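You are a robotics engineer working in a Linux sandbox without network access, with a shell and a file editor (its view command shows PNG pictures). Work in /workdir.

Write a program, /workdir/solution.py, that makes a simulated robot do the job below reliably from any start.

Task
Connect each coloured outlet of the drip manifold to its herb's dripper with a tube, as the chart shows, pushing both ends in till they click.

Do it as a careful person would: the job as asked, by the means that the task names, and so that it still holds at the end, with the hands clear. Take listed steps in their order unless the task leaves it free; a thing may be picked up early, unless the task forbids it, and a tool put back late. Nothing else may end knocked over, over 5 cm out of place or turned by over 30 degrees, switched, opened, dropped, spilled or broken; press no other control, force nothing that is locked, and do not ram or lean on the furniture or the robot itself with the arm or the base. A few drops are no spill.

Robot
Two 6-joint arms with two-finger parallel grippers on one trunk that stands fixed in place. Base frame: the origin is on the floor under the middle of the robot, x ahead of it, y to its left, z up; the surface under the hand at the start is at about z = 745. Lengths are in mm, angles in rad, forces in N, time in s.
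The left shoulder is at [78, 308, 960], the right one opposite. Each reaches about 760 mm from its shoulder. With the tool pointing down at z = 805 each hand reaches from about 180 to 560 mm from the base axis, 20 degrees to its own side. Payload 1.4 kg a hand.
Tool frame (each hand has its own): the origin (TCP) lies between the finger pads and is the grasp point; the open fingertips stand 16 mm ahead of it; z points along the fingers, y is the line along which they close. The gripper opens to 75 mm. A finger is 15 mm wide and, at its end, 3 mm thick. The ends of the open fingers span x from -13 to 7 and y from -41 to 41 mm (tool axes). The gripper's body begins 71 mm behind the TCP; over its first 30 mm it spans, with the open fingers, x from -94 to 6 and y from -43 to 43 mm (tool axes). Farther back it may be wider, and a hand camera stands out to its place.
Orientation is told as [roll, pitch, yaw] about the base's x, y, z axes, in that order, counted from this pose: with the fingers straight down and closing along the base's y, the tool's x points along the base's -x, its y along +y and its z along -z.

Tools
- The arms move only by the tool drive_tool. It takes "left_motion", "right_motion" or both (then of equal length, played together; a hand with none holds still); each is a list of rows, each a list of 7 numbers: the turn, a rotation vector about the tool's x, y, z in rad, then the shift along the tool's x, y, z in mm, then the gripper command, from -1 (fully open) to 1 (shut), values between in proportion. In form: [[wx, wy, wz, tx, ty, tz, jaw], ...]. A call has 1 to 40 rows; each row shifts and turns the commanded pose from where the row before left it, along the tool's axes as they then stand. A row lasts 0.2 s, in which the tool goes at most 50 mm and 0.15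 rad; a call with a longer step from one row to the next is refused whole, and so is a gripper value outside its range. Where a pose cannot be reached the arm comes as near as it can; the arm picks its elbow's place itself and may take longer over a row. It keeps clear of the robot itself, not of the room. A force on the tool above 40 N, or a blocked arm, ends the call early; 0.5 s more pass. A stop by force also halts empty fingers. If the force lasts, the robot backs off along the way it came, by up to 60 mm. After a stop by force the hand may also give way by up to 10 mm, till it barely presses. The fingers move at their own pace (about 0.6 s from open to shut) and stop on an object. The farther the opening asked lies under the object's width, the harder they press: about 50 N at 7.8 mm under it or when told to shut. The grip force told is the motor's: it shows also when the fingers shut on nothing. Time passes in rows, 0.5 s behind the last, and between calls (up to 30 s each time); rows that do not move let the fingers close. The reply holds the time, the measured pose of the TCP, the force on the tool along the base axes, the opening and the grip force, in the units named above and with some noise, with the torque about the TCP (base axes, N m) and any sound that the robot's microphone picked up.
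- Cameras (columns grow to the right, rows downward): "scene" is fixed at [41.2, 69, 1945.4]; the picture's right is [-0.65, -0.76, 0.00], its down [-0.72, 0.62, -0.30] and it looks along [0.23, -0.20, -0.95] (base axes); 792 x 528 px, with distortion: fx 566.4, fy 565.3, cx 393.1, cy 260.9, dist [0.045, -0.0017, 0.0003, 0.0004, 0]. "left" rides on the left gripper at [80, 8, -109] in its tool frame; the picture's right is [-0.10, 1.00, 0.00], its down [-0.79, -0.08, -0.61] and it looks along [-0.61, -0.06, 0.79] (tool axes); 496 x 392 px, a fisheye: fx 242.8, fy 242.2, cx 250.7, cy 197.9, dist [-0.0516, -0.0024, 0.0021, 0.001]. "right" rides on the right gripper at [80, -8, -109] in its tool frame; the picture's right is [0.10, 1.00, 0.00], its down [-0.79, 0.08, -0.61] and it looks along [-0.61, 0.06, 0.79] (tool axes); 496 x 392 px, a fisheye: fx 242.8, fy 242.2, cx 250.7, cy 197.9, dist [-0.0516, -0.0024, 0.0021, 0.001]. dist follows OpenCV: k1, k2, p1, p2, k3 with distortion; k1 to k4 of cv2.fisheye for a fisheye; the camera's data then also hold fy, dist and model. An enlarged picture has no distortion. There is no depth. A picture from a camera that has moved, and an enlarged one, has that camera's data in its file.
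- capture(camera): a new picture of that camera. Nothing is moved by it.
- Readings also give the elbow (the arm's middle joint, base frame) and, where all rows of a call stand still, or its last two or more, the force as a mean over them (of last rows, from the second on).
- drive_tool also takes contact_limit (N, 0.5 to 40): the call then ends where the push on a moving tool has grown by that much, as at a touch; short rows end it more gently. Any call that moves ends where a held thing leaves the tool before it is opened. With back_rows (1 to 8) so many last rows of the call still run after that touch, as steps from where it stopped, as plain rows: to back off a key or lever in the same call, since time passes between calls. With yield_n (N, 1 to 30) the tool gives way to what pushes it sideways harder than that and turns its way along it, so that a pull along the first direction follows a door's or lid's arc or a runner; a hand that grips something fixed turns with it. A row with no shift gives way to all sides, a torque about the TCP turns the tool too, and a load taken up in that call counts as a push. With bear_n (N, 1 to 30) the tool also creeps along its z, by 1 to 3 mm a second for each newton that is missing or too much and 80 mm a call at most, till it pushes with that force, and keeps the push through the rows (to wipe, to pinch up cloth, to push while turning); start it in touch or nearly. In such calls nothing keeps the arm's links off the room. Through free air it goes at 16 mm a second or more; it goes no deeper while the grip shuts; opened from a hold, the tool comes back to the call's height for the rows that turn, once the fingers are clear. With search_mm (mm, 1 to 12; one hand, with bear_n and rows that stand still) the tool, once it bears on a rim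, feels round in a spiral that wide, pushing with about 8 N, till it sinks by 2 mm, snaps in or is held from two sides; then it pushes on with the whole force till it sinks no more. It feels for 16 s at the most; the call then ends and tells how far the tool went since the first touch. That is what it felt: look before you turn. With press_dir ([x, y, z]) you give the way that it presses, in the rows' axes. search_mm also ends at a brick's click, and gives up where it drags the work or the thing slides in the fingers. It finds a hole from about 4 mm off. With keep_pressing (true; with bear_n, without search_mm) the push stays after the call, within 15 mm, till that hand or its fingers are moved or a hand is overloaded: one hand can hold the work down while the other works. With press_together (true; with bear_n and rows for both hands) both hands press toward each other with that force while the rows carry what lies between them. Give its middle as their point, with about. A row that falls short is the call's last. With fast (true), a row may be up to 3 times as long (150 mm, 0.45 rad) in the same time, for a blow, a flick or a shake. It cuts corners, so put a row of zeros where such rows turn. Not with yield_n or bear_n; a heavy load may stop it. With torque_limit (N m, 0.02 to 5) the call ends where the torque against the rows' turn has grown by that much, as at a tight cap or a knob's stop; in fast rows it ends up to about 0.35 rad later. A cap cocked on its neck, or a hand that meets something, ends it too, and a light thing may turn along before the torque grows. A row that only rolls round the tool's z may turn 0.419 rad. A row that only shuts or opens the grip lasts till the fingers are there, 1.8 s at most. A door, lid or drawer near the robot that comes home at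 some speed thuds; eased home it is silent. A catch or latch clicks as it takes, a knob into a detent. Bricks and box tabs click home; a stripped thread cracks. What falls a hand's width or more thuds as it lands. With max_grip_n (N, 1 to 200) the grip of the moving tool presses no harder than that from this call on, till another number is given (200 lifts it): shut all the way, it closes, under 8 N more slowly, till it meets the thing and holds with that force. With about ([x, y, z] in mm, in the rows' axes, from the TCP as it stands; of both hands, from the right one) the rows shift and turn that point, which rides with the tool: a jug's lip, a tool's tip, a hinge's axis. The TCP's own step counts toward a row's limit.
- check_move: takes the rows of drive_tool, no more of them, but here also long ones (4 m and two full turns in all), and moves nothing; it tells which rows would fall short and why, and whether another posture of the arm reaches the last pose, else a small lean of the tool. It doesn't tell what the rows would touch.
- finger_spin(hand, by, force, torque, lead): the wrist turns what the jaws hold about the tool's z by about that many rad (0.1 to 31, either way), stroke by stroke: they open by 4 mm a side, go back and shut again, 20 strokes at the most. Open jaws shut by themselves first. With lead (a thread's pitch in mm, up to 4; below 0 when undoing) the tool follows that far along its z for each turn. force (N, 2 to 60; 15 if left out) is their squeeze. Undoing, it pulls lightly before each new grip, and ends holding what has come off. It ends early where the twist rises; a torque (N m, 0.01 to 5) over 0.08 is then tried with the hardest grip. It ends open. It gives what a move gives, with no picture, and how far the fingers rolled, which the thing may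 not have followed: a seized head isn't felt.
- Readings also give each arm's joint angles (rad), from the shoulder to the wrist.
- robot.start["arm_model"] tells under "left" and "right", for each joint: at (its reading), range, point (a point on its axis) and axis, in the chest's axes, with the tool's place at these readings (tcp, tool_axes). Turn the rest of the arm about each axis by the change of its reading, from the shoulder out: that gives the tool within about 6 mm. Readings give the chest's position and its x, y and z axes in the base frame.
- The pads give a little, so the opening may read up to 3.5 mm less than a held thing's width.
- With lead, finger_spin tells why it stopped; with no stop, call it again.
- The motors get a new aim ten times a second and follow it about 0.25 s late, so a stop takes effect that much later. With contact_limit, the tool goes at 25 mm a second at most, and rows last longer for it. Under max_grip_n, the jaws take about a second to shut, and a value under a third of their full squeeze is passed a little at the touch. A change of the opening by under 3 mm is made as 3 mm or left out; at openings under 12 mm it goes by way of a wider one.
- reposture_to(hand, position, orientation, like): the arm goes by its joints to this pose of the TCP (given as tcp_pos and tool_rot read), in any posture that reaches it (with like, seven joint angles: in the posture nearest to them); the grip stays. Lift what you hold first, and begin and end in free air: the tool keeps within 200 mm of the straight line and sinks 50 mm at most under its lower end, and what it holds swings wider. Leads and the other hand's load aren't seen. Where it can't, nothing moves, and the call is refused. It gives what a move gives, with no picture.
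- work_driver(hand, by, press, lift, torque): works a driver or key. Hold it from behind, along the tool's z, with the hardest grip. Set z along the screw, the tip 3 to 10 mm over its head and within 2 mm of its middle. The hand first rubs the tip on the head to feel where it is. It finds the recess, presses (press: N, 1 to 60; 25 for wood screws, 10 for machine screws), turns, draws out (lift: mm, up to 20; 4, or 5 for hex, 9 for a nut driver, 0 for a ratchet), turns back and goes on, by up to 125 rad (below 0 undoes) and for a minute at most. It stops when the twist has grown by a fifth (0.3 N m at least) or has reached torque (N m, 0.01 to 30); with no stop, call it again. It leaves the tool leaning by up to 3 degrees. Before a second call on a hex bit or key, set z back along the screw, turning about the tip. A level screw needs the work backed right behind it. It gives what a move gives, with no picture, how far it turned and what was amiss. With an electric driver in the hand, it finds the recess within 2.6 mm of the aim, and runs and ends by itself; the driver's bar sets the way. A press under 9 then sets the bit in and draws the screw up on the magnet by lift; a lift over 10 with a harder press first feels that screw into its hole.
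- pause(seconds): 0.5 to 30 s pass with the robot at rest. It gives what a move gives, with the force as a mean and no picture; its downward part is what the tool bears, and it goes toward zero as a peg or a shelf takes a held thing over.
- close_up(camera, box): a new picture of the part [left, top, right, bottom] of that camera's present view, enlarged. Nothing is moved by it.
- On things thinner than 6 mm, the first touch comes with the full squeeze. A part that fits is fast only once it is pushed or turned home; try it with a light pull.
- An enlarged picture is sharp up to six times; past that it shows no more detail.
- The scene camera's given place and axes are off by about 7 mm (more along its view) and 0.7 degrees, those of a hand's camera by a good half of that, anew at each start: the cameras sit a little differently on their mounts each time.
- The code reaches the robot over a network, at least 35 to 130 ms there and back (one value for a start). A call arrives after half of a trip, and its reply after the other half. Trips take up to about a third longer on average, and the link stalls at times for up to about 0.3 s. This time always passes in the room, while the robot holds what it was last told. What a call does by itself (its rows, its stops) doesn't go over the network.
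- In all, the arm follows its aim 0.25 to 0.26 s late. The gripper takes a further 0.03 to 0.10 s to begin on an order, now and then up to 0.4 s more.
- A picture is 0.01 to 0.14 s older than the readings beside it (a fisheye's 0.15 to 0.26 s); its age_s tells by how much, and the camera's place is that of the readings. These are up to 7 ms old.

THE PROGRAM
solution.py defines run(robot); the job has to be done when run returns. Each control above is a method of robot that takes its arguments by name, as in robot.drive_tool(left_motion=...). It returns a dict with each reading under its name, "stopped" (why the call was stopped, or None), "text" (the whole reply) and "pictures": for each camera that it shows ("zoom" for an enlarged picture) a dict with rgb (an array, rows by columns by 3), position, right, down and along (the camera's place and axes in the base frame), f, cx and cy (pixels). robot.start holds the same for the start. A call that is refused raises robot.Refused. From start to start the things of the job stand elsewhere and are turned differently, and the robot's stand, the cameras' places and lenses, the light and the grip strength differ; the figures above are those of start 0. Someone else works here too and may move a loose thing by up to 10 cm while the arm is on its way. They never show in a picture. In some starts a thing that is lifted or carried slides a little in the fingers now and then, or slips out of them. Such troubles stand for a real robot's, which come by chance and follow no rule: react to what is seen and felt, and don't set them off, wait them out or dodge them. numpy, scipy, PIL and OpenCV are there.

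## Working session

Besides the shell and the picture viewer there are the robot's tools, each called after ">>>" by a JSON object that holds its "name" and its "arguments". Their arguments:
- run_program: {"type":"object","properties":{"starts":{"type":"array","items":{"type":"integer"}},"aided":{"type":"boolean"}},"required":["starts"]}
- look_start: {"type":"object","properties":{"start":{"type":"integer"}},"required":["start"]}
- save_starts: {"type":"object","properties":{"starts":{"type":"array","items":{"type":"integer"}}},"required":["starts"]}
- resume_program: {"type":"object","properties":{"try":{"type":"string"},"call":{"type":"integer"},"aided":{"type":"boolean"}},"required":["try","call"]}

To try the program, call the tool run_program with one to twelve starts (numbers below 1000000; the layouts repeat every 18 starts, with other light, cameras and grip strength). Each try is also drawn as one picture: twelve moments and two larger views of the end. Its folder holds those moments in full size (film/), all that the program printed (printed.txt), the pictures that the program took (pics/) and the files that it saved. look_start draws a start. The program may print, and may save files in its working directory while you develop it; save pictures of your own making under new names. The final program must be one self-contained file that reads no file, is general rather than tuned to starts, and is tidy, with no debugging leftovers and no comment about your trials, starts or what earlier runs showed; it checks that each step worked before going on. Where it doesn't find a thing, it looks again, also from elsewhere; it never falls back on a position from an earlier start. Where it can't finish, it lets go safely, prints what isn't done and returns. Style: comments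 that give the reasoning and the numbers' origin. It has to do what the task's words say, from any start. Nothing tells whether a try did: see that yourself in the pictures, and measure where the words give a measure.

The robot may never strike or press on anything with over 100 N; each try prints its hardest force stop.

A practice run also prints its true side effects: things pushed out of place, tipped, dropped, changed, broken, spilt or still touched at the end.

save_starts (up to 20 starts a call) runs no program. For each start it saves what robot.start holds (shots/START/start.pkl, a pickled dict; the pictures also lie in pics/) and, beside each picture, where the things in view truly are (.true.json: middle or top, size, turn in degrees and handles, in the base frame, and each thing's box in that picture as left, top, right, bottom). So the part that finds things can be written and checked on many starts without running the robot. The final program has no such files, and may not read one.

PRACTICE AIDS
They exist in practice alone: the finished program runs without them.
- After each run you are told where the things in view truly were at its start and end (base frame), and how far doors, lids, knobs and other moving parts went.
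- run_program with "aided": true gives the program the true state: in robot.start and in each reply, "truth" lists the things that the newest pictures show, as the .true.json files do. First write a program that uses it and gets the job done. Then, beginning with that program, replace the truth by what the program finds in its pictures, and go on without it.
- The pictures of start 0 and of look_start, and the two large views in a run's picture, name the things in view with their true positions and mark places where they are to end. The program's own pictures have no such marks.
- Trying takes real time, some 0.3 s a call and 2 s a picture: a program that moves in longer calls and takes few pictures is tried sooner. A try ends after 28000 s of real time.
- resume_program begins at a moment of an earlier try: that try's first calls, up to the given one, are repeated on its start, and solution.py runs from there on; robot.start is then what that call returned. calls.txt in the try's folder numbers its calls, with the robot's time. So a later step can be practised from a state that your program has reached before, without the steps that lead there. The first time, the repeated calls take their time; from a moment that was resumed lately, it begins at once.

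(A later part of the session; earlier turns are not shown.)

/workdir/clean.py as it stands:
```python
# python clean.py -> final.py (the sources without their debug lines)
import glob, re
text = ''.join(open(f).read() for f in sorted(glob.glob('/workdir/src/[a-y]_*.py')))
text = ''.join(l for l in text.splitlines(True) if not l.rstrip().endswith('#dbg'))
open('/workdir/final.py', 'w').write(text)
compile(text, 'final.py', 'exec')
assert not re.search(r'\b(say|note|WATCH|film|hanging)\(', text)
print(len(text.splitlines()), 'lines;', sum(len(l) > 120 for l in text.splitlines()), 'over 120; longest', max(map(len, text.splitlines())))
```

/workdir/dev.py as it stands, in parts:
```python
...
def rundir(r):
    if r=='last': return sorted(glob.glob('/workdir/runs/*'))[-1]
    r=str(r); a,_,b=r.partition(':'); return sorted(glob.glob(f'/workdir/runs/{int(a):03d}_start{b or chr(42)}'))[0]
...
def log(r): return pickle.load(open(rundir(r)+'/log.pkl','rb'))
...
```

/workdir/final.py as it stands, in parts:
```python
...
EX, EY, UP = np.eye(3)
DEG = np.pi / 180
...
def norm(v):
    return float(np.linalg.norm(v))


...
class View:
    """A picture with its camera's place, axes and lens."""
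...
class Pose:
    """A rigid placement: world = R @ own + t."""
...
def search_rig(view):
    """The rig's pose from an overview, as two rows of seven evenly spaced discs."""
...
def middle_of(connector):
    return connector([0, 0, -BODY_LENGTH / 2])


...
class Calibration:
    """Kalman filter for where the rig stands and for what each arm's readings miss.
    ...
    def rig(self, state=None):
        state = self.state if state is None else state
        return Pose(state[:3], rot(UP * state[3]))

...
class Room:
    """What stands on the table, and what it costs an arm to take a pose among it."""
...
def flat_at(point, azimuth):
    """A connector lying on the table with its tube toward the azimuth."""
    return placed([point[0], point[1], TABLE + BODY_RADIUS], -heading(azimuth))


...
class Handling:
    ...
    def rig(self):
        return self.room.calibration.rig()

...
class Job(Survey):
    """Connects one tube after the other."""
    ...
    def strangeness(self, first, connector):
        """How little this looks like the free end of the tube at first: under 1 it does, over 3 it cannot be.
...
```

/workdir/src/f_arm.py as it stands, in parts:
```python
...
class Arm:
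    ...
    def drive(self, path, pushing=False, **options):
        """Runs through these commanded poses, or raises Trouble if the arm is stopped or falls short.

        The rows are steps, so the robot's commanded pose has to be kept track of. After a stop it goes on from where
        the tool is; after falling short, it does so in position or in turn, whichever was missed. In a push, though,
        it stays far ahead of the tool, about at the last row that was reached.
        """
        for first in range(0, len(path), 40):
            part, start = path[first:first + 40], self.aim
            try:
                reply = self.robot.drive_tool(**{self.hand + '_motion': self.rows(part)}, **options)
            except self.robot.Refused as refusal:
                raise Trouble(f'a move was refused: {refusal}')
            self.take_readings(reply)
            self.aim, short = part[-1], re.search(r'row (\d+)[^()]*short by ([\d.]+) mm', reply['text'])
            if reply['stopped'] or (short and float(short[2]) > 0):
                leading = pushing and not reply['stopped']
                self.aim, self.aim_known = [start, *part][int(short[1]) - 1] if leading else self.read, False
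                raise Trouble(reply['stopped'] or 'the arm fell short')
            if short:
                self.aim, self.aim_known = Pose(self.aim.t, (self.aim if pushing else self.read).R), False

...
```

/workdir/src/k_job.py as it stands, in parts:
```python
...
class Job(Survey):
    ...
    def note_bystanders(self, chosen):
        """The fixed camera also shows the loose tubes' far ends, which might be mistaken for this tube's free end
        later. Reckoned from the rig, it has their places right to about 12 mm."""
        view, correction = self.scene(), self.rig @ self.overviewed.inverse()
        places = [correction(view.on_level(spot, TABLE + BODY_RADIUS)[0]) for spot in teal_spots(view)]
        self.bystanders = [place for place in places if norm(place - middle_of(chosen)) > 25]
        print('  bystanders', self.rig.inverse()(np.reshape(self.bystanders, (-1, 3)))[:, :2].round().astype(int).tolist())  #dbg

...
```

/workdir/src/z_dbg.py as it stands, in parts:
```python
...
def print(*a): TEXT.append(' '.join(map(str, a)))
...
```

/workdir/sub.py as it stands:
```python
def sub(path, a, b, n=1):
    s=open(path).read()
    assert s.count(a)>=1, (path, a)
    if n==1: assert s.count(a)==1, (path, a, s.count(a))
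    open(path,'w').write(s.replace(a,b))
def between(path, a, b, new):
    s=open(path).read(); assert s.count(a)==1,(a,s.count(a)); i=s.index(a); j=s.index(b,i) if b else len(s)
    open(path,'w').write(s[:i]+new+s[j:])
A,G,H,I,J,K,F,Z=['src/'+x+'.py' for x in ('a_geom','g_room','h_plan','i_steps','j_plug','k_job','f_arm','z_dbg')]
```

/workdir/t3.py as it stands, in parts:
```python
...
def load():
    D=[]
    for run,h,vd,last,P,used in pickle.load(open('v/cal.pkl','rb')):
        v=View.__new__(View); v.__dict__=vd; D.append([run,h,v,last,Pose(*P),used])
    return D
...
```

View /workdir/v/a.png

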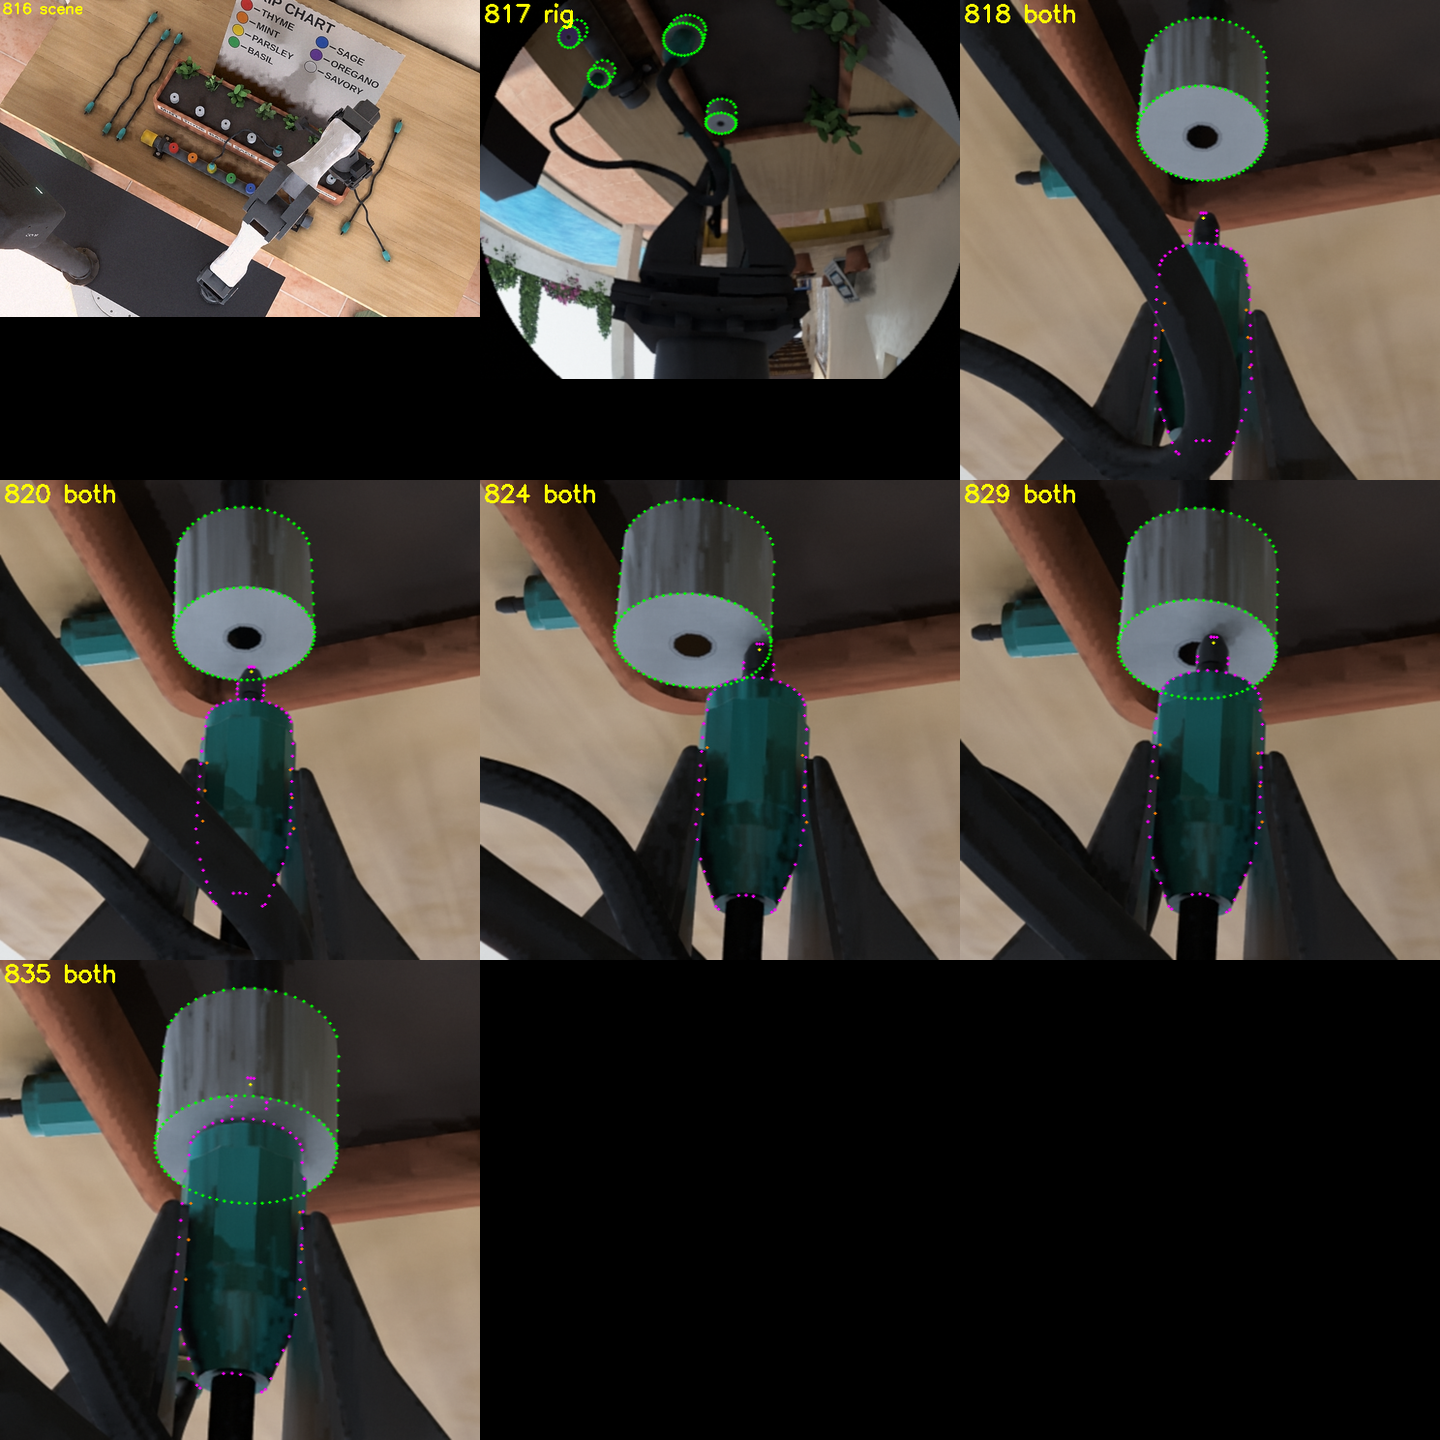

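```bash
cd /workdir && cat > /tmp/e3.py <<'EOF'
from sub import *
sub(F, r"r'row (\d+)[^()]*short by ([\d.]+) mm'", r"r'row (\d+):.*?short by ([\d.]+) mm'")
EOF
python /tmp/e3.py && cat > /tmp/q4.py <<'EOF'
exec(open('/workdir/dev.py').read())
pat=r'row (\d+):.*?short by ([\d.]+) mm'
for t in ["left hand out of reach, approached as far as the arm can: row 3 (row 3: joint 5 at its end (1 is at the shoulder); short by 4.0 mm and 0.0 rad)",
          "time: 3\nright hand out of reach, approached as far as the arm can: row 12 (row 12: the arm would meet the robot's body; short by 0.0 mm and 0.017 rad)\nx"]:
    print(re.search(pat,t).groups())
# bystanders against the truth, with the true rig taken from the logged calibration of start 111 (layout 3)
L=log('048:111'); st=L[0][2]
S=pickle.loads(pickle.load(open(rundir('048:111')+'/snaps.pkl','rb'))[140])
class R:
    start=st; Refused=Exception
    def capture(s,camera): return st
J=Job(R()); J.room=Room(Calibration(Pose(0*UP))); J.room.calibration.state=S['cal']['state']
J.overviewed=search_rig(View(st['pictures']['scene']))
J.note_bystanders(flat_at(J.rig([-55,-300,0]),0.))
J.room.tubes={(2,11):{13}}
for p,az in (((347,-311),180+13),((277,-300),180),((264,-382),180),((60,-455),80)):
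    c=flat_at(J.rig([*p,0]),az*DEG); b=J.bystanders
    w=J.strangeness(13,c); J.bystanders=[]; print(p, round(w,1), 'without', round(J.strangeness(13,c),1), 'nearest', round(min(norm((middle_of(c)-x)[:2]) for x in b))); J.bystanders=b
EOF
OMP_NUM_THREADS=1 python /tmp/q4.py; python clean.py && python lint.py; wc -l final.py; awk 'length>120' final.py | head -3; grep -n "dbg\|print(" final.py
```

```text
('3', '4.0')
('12', '0.0')
  bystanders [[317, 414], [287, 356], [252, 408], [294, 319], [10, 433], [-24, 361], [329, -314], [-17, 320], [260, -301], [246, -385], [24, -376], [-56, -465]]
(347, -311) 5.3 without 2.3 nearest 3
(277, -300) 4.9 without 1.9 nearest 2
(264, -382) 5.8 without 2.8 nearest 4
(60, -455) 0.6 without 0.6 nearest 75
2680 lines; 0 over 120; longest 120
unused def run
2680 final.py
2656:                print(f'Setback with {describe(self.pair)}: {fault}')
2675:        print(f'Not done: no tube is connected, because {fault}.')
2679:            print('Done:' if job.room.is_joined(pair) else 'Not done:', describe(pair))
```

```bash
cd /workdir && cp final.py solution.py && cp final.py old/final_v1.py && python -m py_compile solution.py && sed -n 1,40p solution.py && grep -n -i "open(\|pickle\|truth\|trial\|start [0-9]" solution.py
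```

```text
"""Connects each coloured outlet of the drip manifold to its herb's dripper, as the chart shows.

1. The fixed camera finds the rig (manifold and planter) and reads the chart. Each hand then looks at the rig in
   several postures, which calibrates its arm, and reads the outlets' colours and the herbs' labels.
2. A tube's connectors lie flat but go in upright, and the hand cannot lean that far. So a held connector is pivoted
   between the pads against the side of a free socket, set into its hole by sight, and pushed till it clicks.
3. The first end is brought in so that the free end comes to lie where a hand can take it; that end goes in likewise.
   Where the free end would land out of reach, the first end borrows an outer dripper and is moved over afterwards.
4. At the end the hands look whether all plugs are still in, and return to their sides.

Each pose is chosen as the cheapest of many. A cost of 1 stands for a noticeable risk of having to try again, and
terms like (deviation / tolerance) ** 2 are scaled to that. Lengths are in mm, forces in N and angles in rad.
"""
import contextlib
import copy
import functools
import itertools
import re
from collections import namedtuple

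import cv2
import numpy as np
from scipy.optimize import linear_sum_assignment
from scipy.spatial.transform import Rotation

EX, EY, UP = np.eye(3)
DEG = np.pi / 180
HANDS = ('left', 'right')


# ---------------------------------------------------------------- geometry

def unit(v):
    v = np.asarray(v, float)
    return v / (np.linalg.norm(v, axis=-1, keepdims=True) + 1e-12)


def norm(v):
    return float(np.linalg.norm(v))
```

>>> {"name": "run_program", "arguments": {"starts": [112,113]}}

```text
start 112: the program ran to its end; ended at 1635 s after 1158 calls; force stops 0; side effects: none; picture: runs/051_start112/film.png
truly, at the start (base frame, mm): drip tube middle [494.0, 104.0, 749.0]; tube connector middle [336.0, 130.0, 752.0], turned -100.0 degrees; tube connector middle [651.0, 76.0, 752.0], turned -100.0 degrees; drip tube middle [458.0, -527.0, 749.0]; tube connector middle [298.0, -529.0, 752.0], turned -89.0 degrees; tube connector middle [618.0, -526.0, 752.0], turned -89.0 degrees; drip tube middle [517.0, 155.0, 749.0]; tube connector middle [359.0, 177.0, 752.0], turned -98.0 degrees; tube connector middle [676.0, 136.0, 752.0], turned -97.0 degrees; drip tube middle [530.0, -587.0, 751.0]; tube connector middle [378.0, -539.0, 752.0], turned -100.0 degrees; tube connector middle [670.0, -663.0, 752.0], turned -127.0 degrees; drip tube middle [510.0, 216.0, 749.0]; tube connector middle [350.0, 209.0, 752.0], turned -87.0 degrees; tube connector middle [670.0, 225.0, 752.0], turned -84.0 degrees; drip tube middle [493.0, -612.0, 749.0]
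truly, at the end (base frame, mm): drip tube middle [368.0, -169.0, 849.0]; tube connector middle [330.0, -200.0, 807.0], turned 21.0 degrees; tube connector middle [435.0, -126.0, 855.0], turned 121.0 degrees; drip tube middle [381.0, -259.0, 862.0]; tube connector middle [330.0, -256.0, 807.0], turned 135.0 degrees; tube connector middle [435.0, -200.0, 855.0], turned -176.0 degrees; drip tube middle [382.0, -51.0, 911.0]; tube connector middle [435.0, -52.0, 855.0], turned -109.0 degrees; tube connector middle [330.0, -32.0, 807.0], turned 56.0 degrees; drip tube middle [366.0, -391.0, 890.0]; tube connector middle [435.0, -422.0, 855.0], turned 150.0 degrees; tube connector middle [330.0, -312.0, 807.0], turned 57.0 degrees; drip tube middle [368.0, -10.0, 896.0]; tube connector middle [435.0, 22.0, 855.0], turned -5.0 degrees; tube connector middle [330.0, -88.0, 807.0], turned 155.0 degrees; drip tube middle [386.0, -385.0, 902.0]
Setback with the tube from outlet 4 to dripper 3 (counted from the left): the fingers get no good hold
Setback with the tube from outlet 4 to dripper 3 (counted from the left): the connector is not in the hand
Setback with the tube from outlet 1 to dripper 2 (counted from the left): the connector is not where it was seen
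Setback with the tube from outlet 2 to dripper 1 (counted from the left): a pose is out of reach
Done: the tube from outlet 1 to dripper 2 (counted from the left)
Done: the tube from outlet 2 to dripper 1 (counted from the left)
Done: the tube from outlet 3 to dripper 5 (counted from the left)
Done: the tube from outlet 4 to dripper 3 (counted from the left)
Done: the tube from outlet 5 to dripper 4 (counted from the left)
Done: the tube from outlet 6 to dripper 7 (counted from the left)
Done: the tube from outlet 7 to dripper 6 (counted from the left)

start 113: the program ran to its end; ended at 1681 s after 1142 calls; force stops 1, the hardest at 40 N; side effects: none; picture: runs/051_start113/film.png
truly, at the start (base frame, mm): drip tube middle [432.0, 111.0, 749.0]; tube connector middle [273.0, 105.0, 752.0], turned -85.0 degrees; tube connector middle [592.0, 104.0, 752.0], turned -94.0 degrees; drip tube middle [375.0, -549.0, 749.0]; tube connector middle [216.0, -561.0, 752.0], turned -80.0 degrees; tube connector middle [534.0, -555.0, 752.0], turned -97.0 degrees; drip tube middle [360.0, 137.0, 749.0]; tube connector middle [200.0, 129.0, 752.0], turned -84.0 degrees; tube connector middle [520.0, 144.0, 752.0], turned -87.0 degrees; drip tube middle [493.0, -510.0, 749.0]; tube connector middle [336.0, -476.0, 752.0], turned -103.0 degrees; tube connector middle [650.0, -543.0, 752.0], turned -100.0 degrees; drip tube middle [433.0, 179.0, 749.0]; tube connector middle [274.0, 197.0, 752.0], turned -97.0 degrees; tube connector middle [592.0, 159.0, 752.0], turned -97.0 degrees; drip tube middle [465.0, -623.0, 749.0]
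truly, at the end (base frame, mm): drip tube middle [342.0, -46.0, 910.0]; tube connector middle [280.0, -32.0, 807.0], turned -34.0 degrees; tube connector middle [386.0, -52.0, 855.0], turned -52.0 degrees; drip tube middle [316.0, -396.0, 879.0]; tube connector middle [385.0, -422.0, 855.0], turned 155.0 degrees; tube connector middle [280.0, -312.0, 807.0], turned 46.0 degrees; drip tube middle [321.0, -250.0, 863.0]; tube connector middle [280.0, -256.0, 807.0], turned 1.0 degrees; tube connector middle [385.0, -201.0, 855.0], turned 119.0 degrees; drip tube middle [322.0, -9.0, 897.0]; tube connector middle [385.0, 22.0, 855.0], turned 2.0 degrees; tube connector middle [280.0, -88.0, 807.0], turned -175.0 degrees; drip tube middle [330.0, -187.0, 863.0]; tube connector middle [280.0, -144.0, 807.0], turned -1.0 degrees; tube connector middle [385.0, -274.0, 855.0], turned -1.0 degrees; drip tube middle [326.0, -373.0, 911.0]
Setback with the tube from outlet 5 to dripper 4 (counted from the left): the connector is not where it was seen
Setback with the tube from outlet 4 to dripper 3 (counted from the left): a pose is out of reach
Setback with the tube from outlet 2 to dripper 1 (counted from the left): stopped in row 1 (right hand): the force on the tool passed its limit at 40 N (the readings are from after the stop); the commanded pose is now the measured one
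Done: the tube from outlet 1 to dripper 2 (counted from the left)
Done: the tube from outlet 2 to dripper 1 (counted from the left)
Done: the tube from outlet 3 to dripper 5 (counted from the left)
Done: the tube from outlet 4 to dripper 3 (counted from the left)
Done: the tube from outlet 5 to dripper 4 (counted from the left)
Done: the tube from outlet 6 to dripper 7 (counted from the left)
Done: the tube from outlet 7 to dripper 6 (counted from the left)
```

```bash
cd /workdir && ls runs/051_start113 runs/051_start113/film | head -40; ls runs/051_start113/pics | tail -8; grep -n -i -B7 -A5 "stopped\|passed its" runs/051_start113/calls.txt | cut -c1-220 | head -50; tail -3 runs/051_start113/calls.txt | cut -c1-200
```

```text
runs/051_start113:
calls.txt
film
film.png
pics
printed.txt
solution.py

runs/051_start113/film:
00_0s.png
01_49s.png
02_117s.png
03_202s.png
04_301s.png
05_445s.png
06_616s.png
07_761s.png
08_928s.png
09_1192s.png
10_1466s.png
11_1681s.png
976_zoom.json
976_zoom.png
991_zoom.json
991_zoom.png
993_zoom.json
993_zoom.png
998_zoom.json
998_zoom.png
1140 1678.1 s capture
1141 1678.2 s close_up
1142 1681.4 s drive_tool
```

View /workdir/runs/051_start113/film.png

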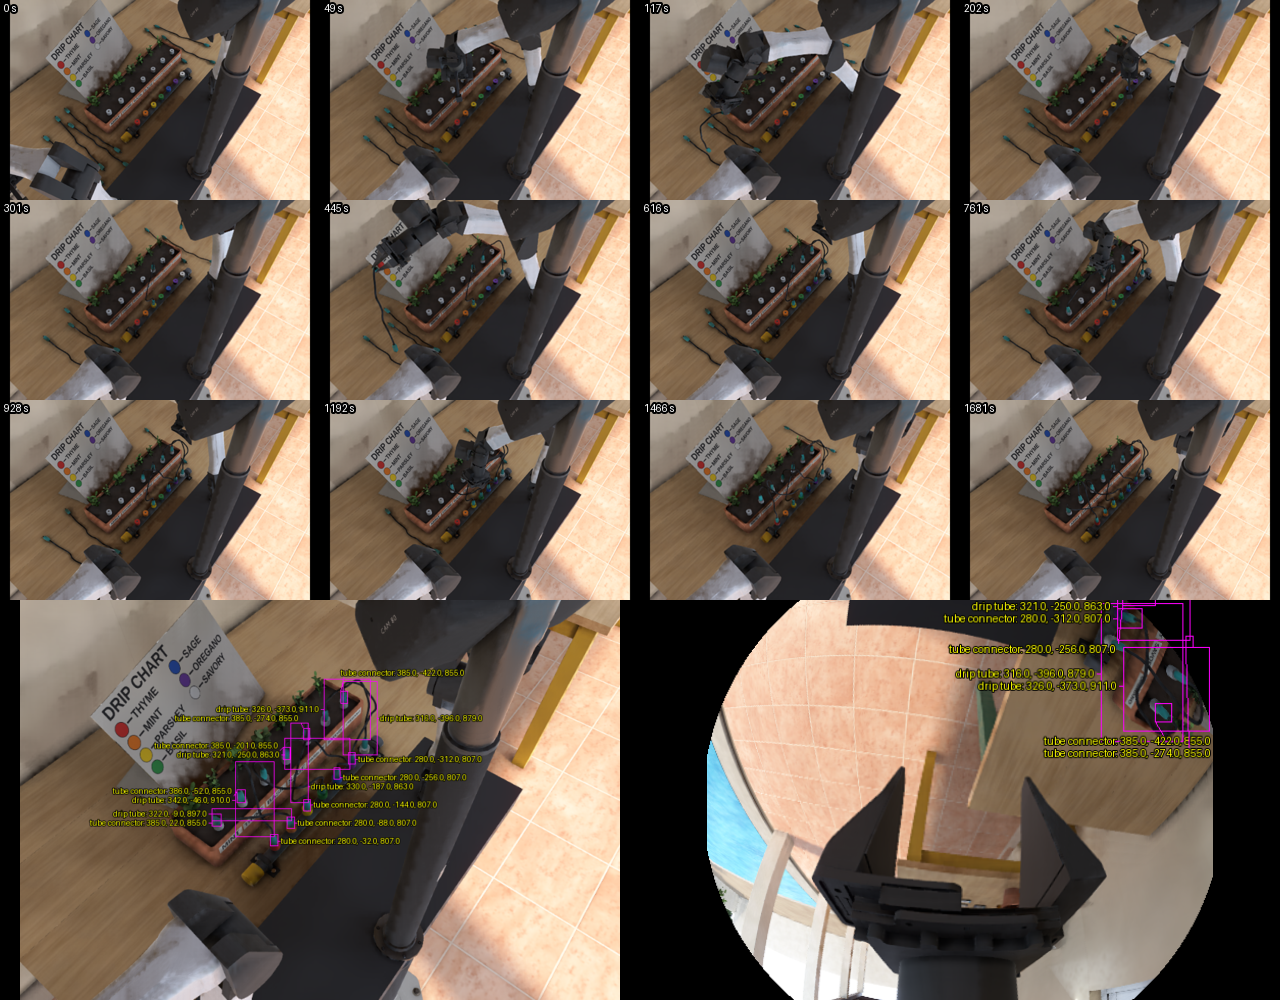

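```bash
cd /workdir && cat > ends.py <<'EOF'
# python ends.py RUNDIR... : the last two enlarged pictures of each try (the program's own final inspection)
import sys,glob,os,cv2,numpy as np
rows=[]
for d in sys.argv[1:]:
    z=sorted(glob.glob(d+'/pics/*_zoom.png'),key=lambda f:int(os.path.basename(f).split('_')[0]))[-2:]
    row=[]
    for f in z:
        im=cv2.resize(cv2.imread(f),(760,760),interpolation=cv2.INTER_CUBIC)
        cv2.putText(im,d.split('_')[-1]+' '+os.path.basename(f),(6,24),0,0.8,(0,255,255),2); row.append(im)
    rows.append(np.hstack(row))
cv2.imwrite('v/a.png',np.vstack(rows))
EOF
python ends.py runs/051_start112 runs/051_start113; cmp solution.py final.py && echo same
```

```text
same
```

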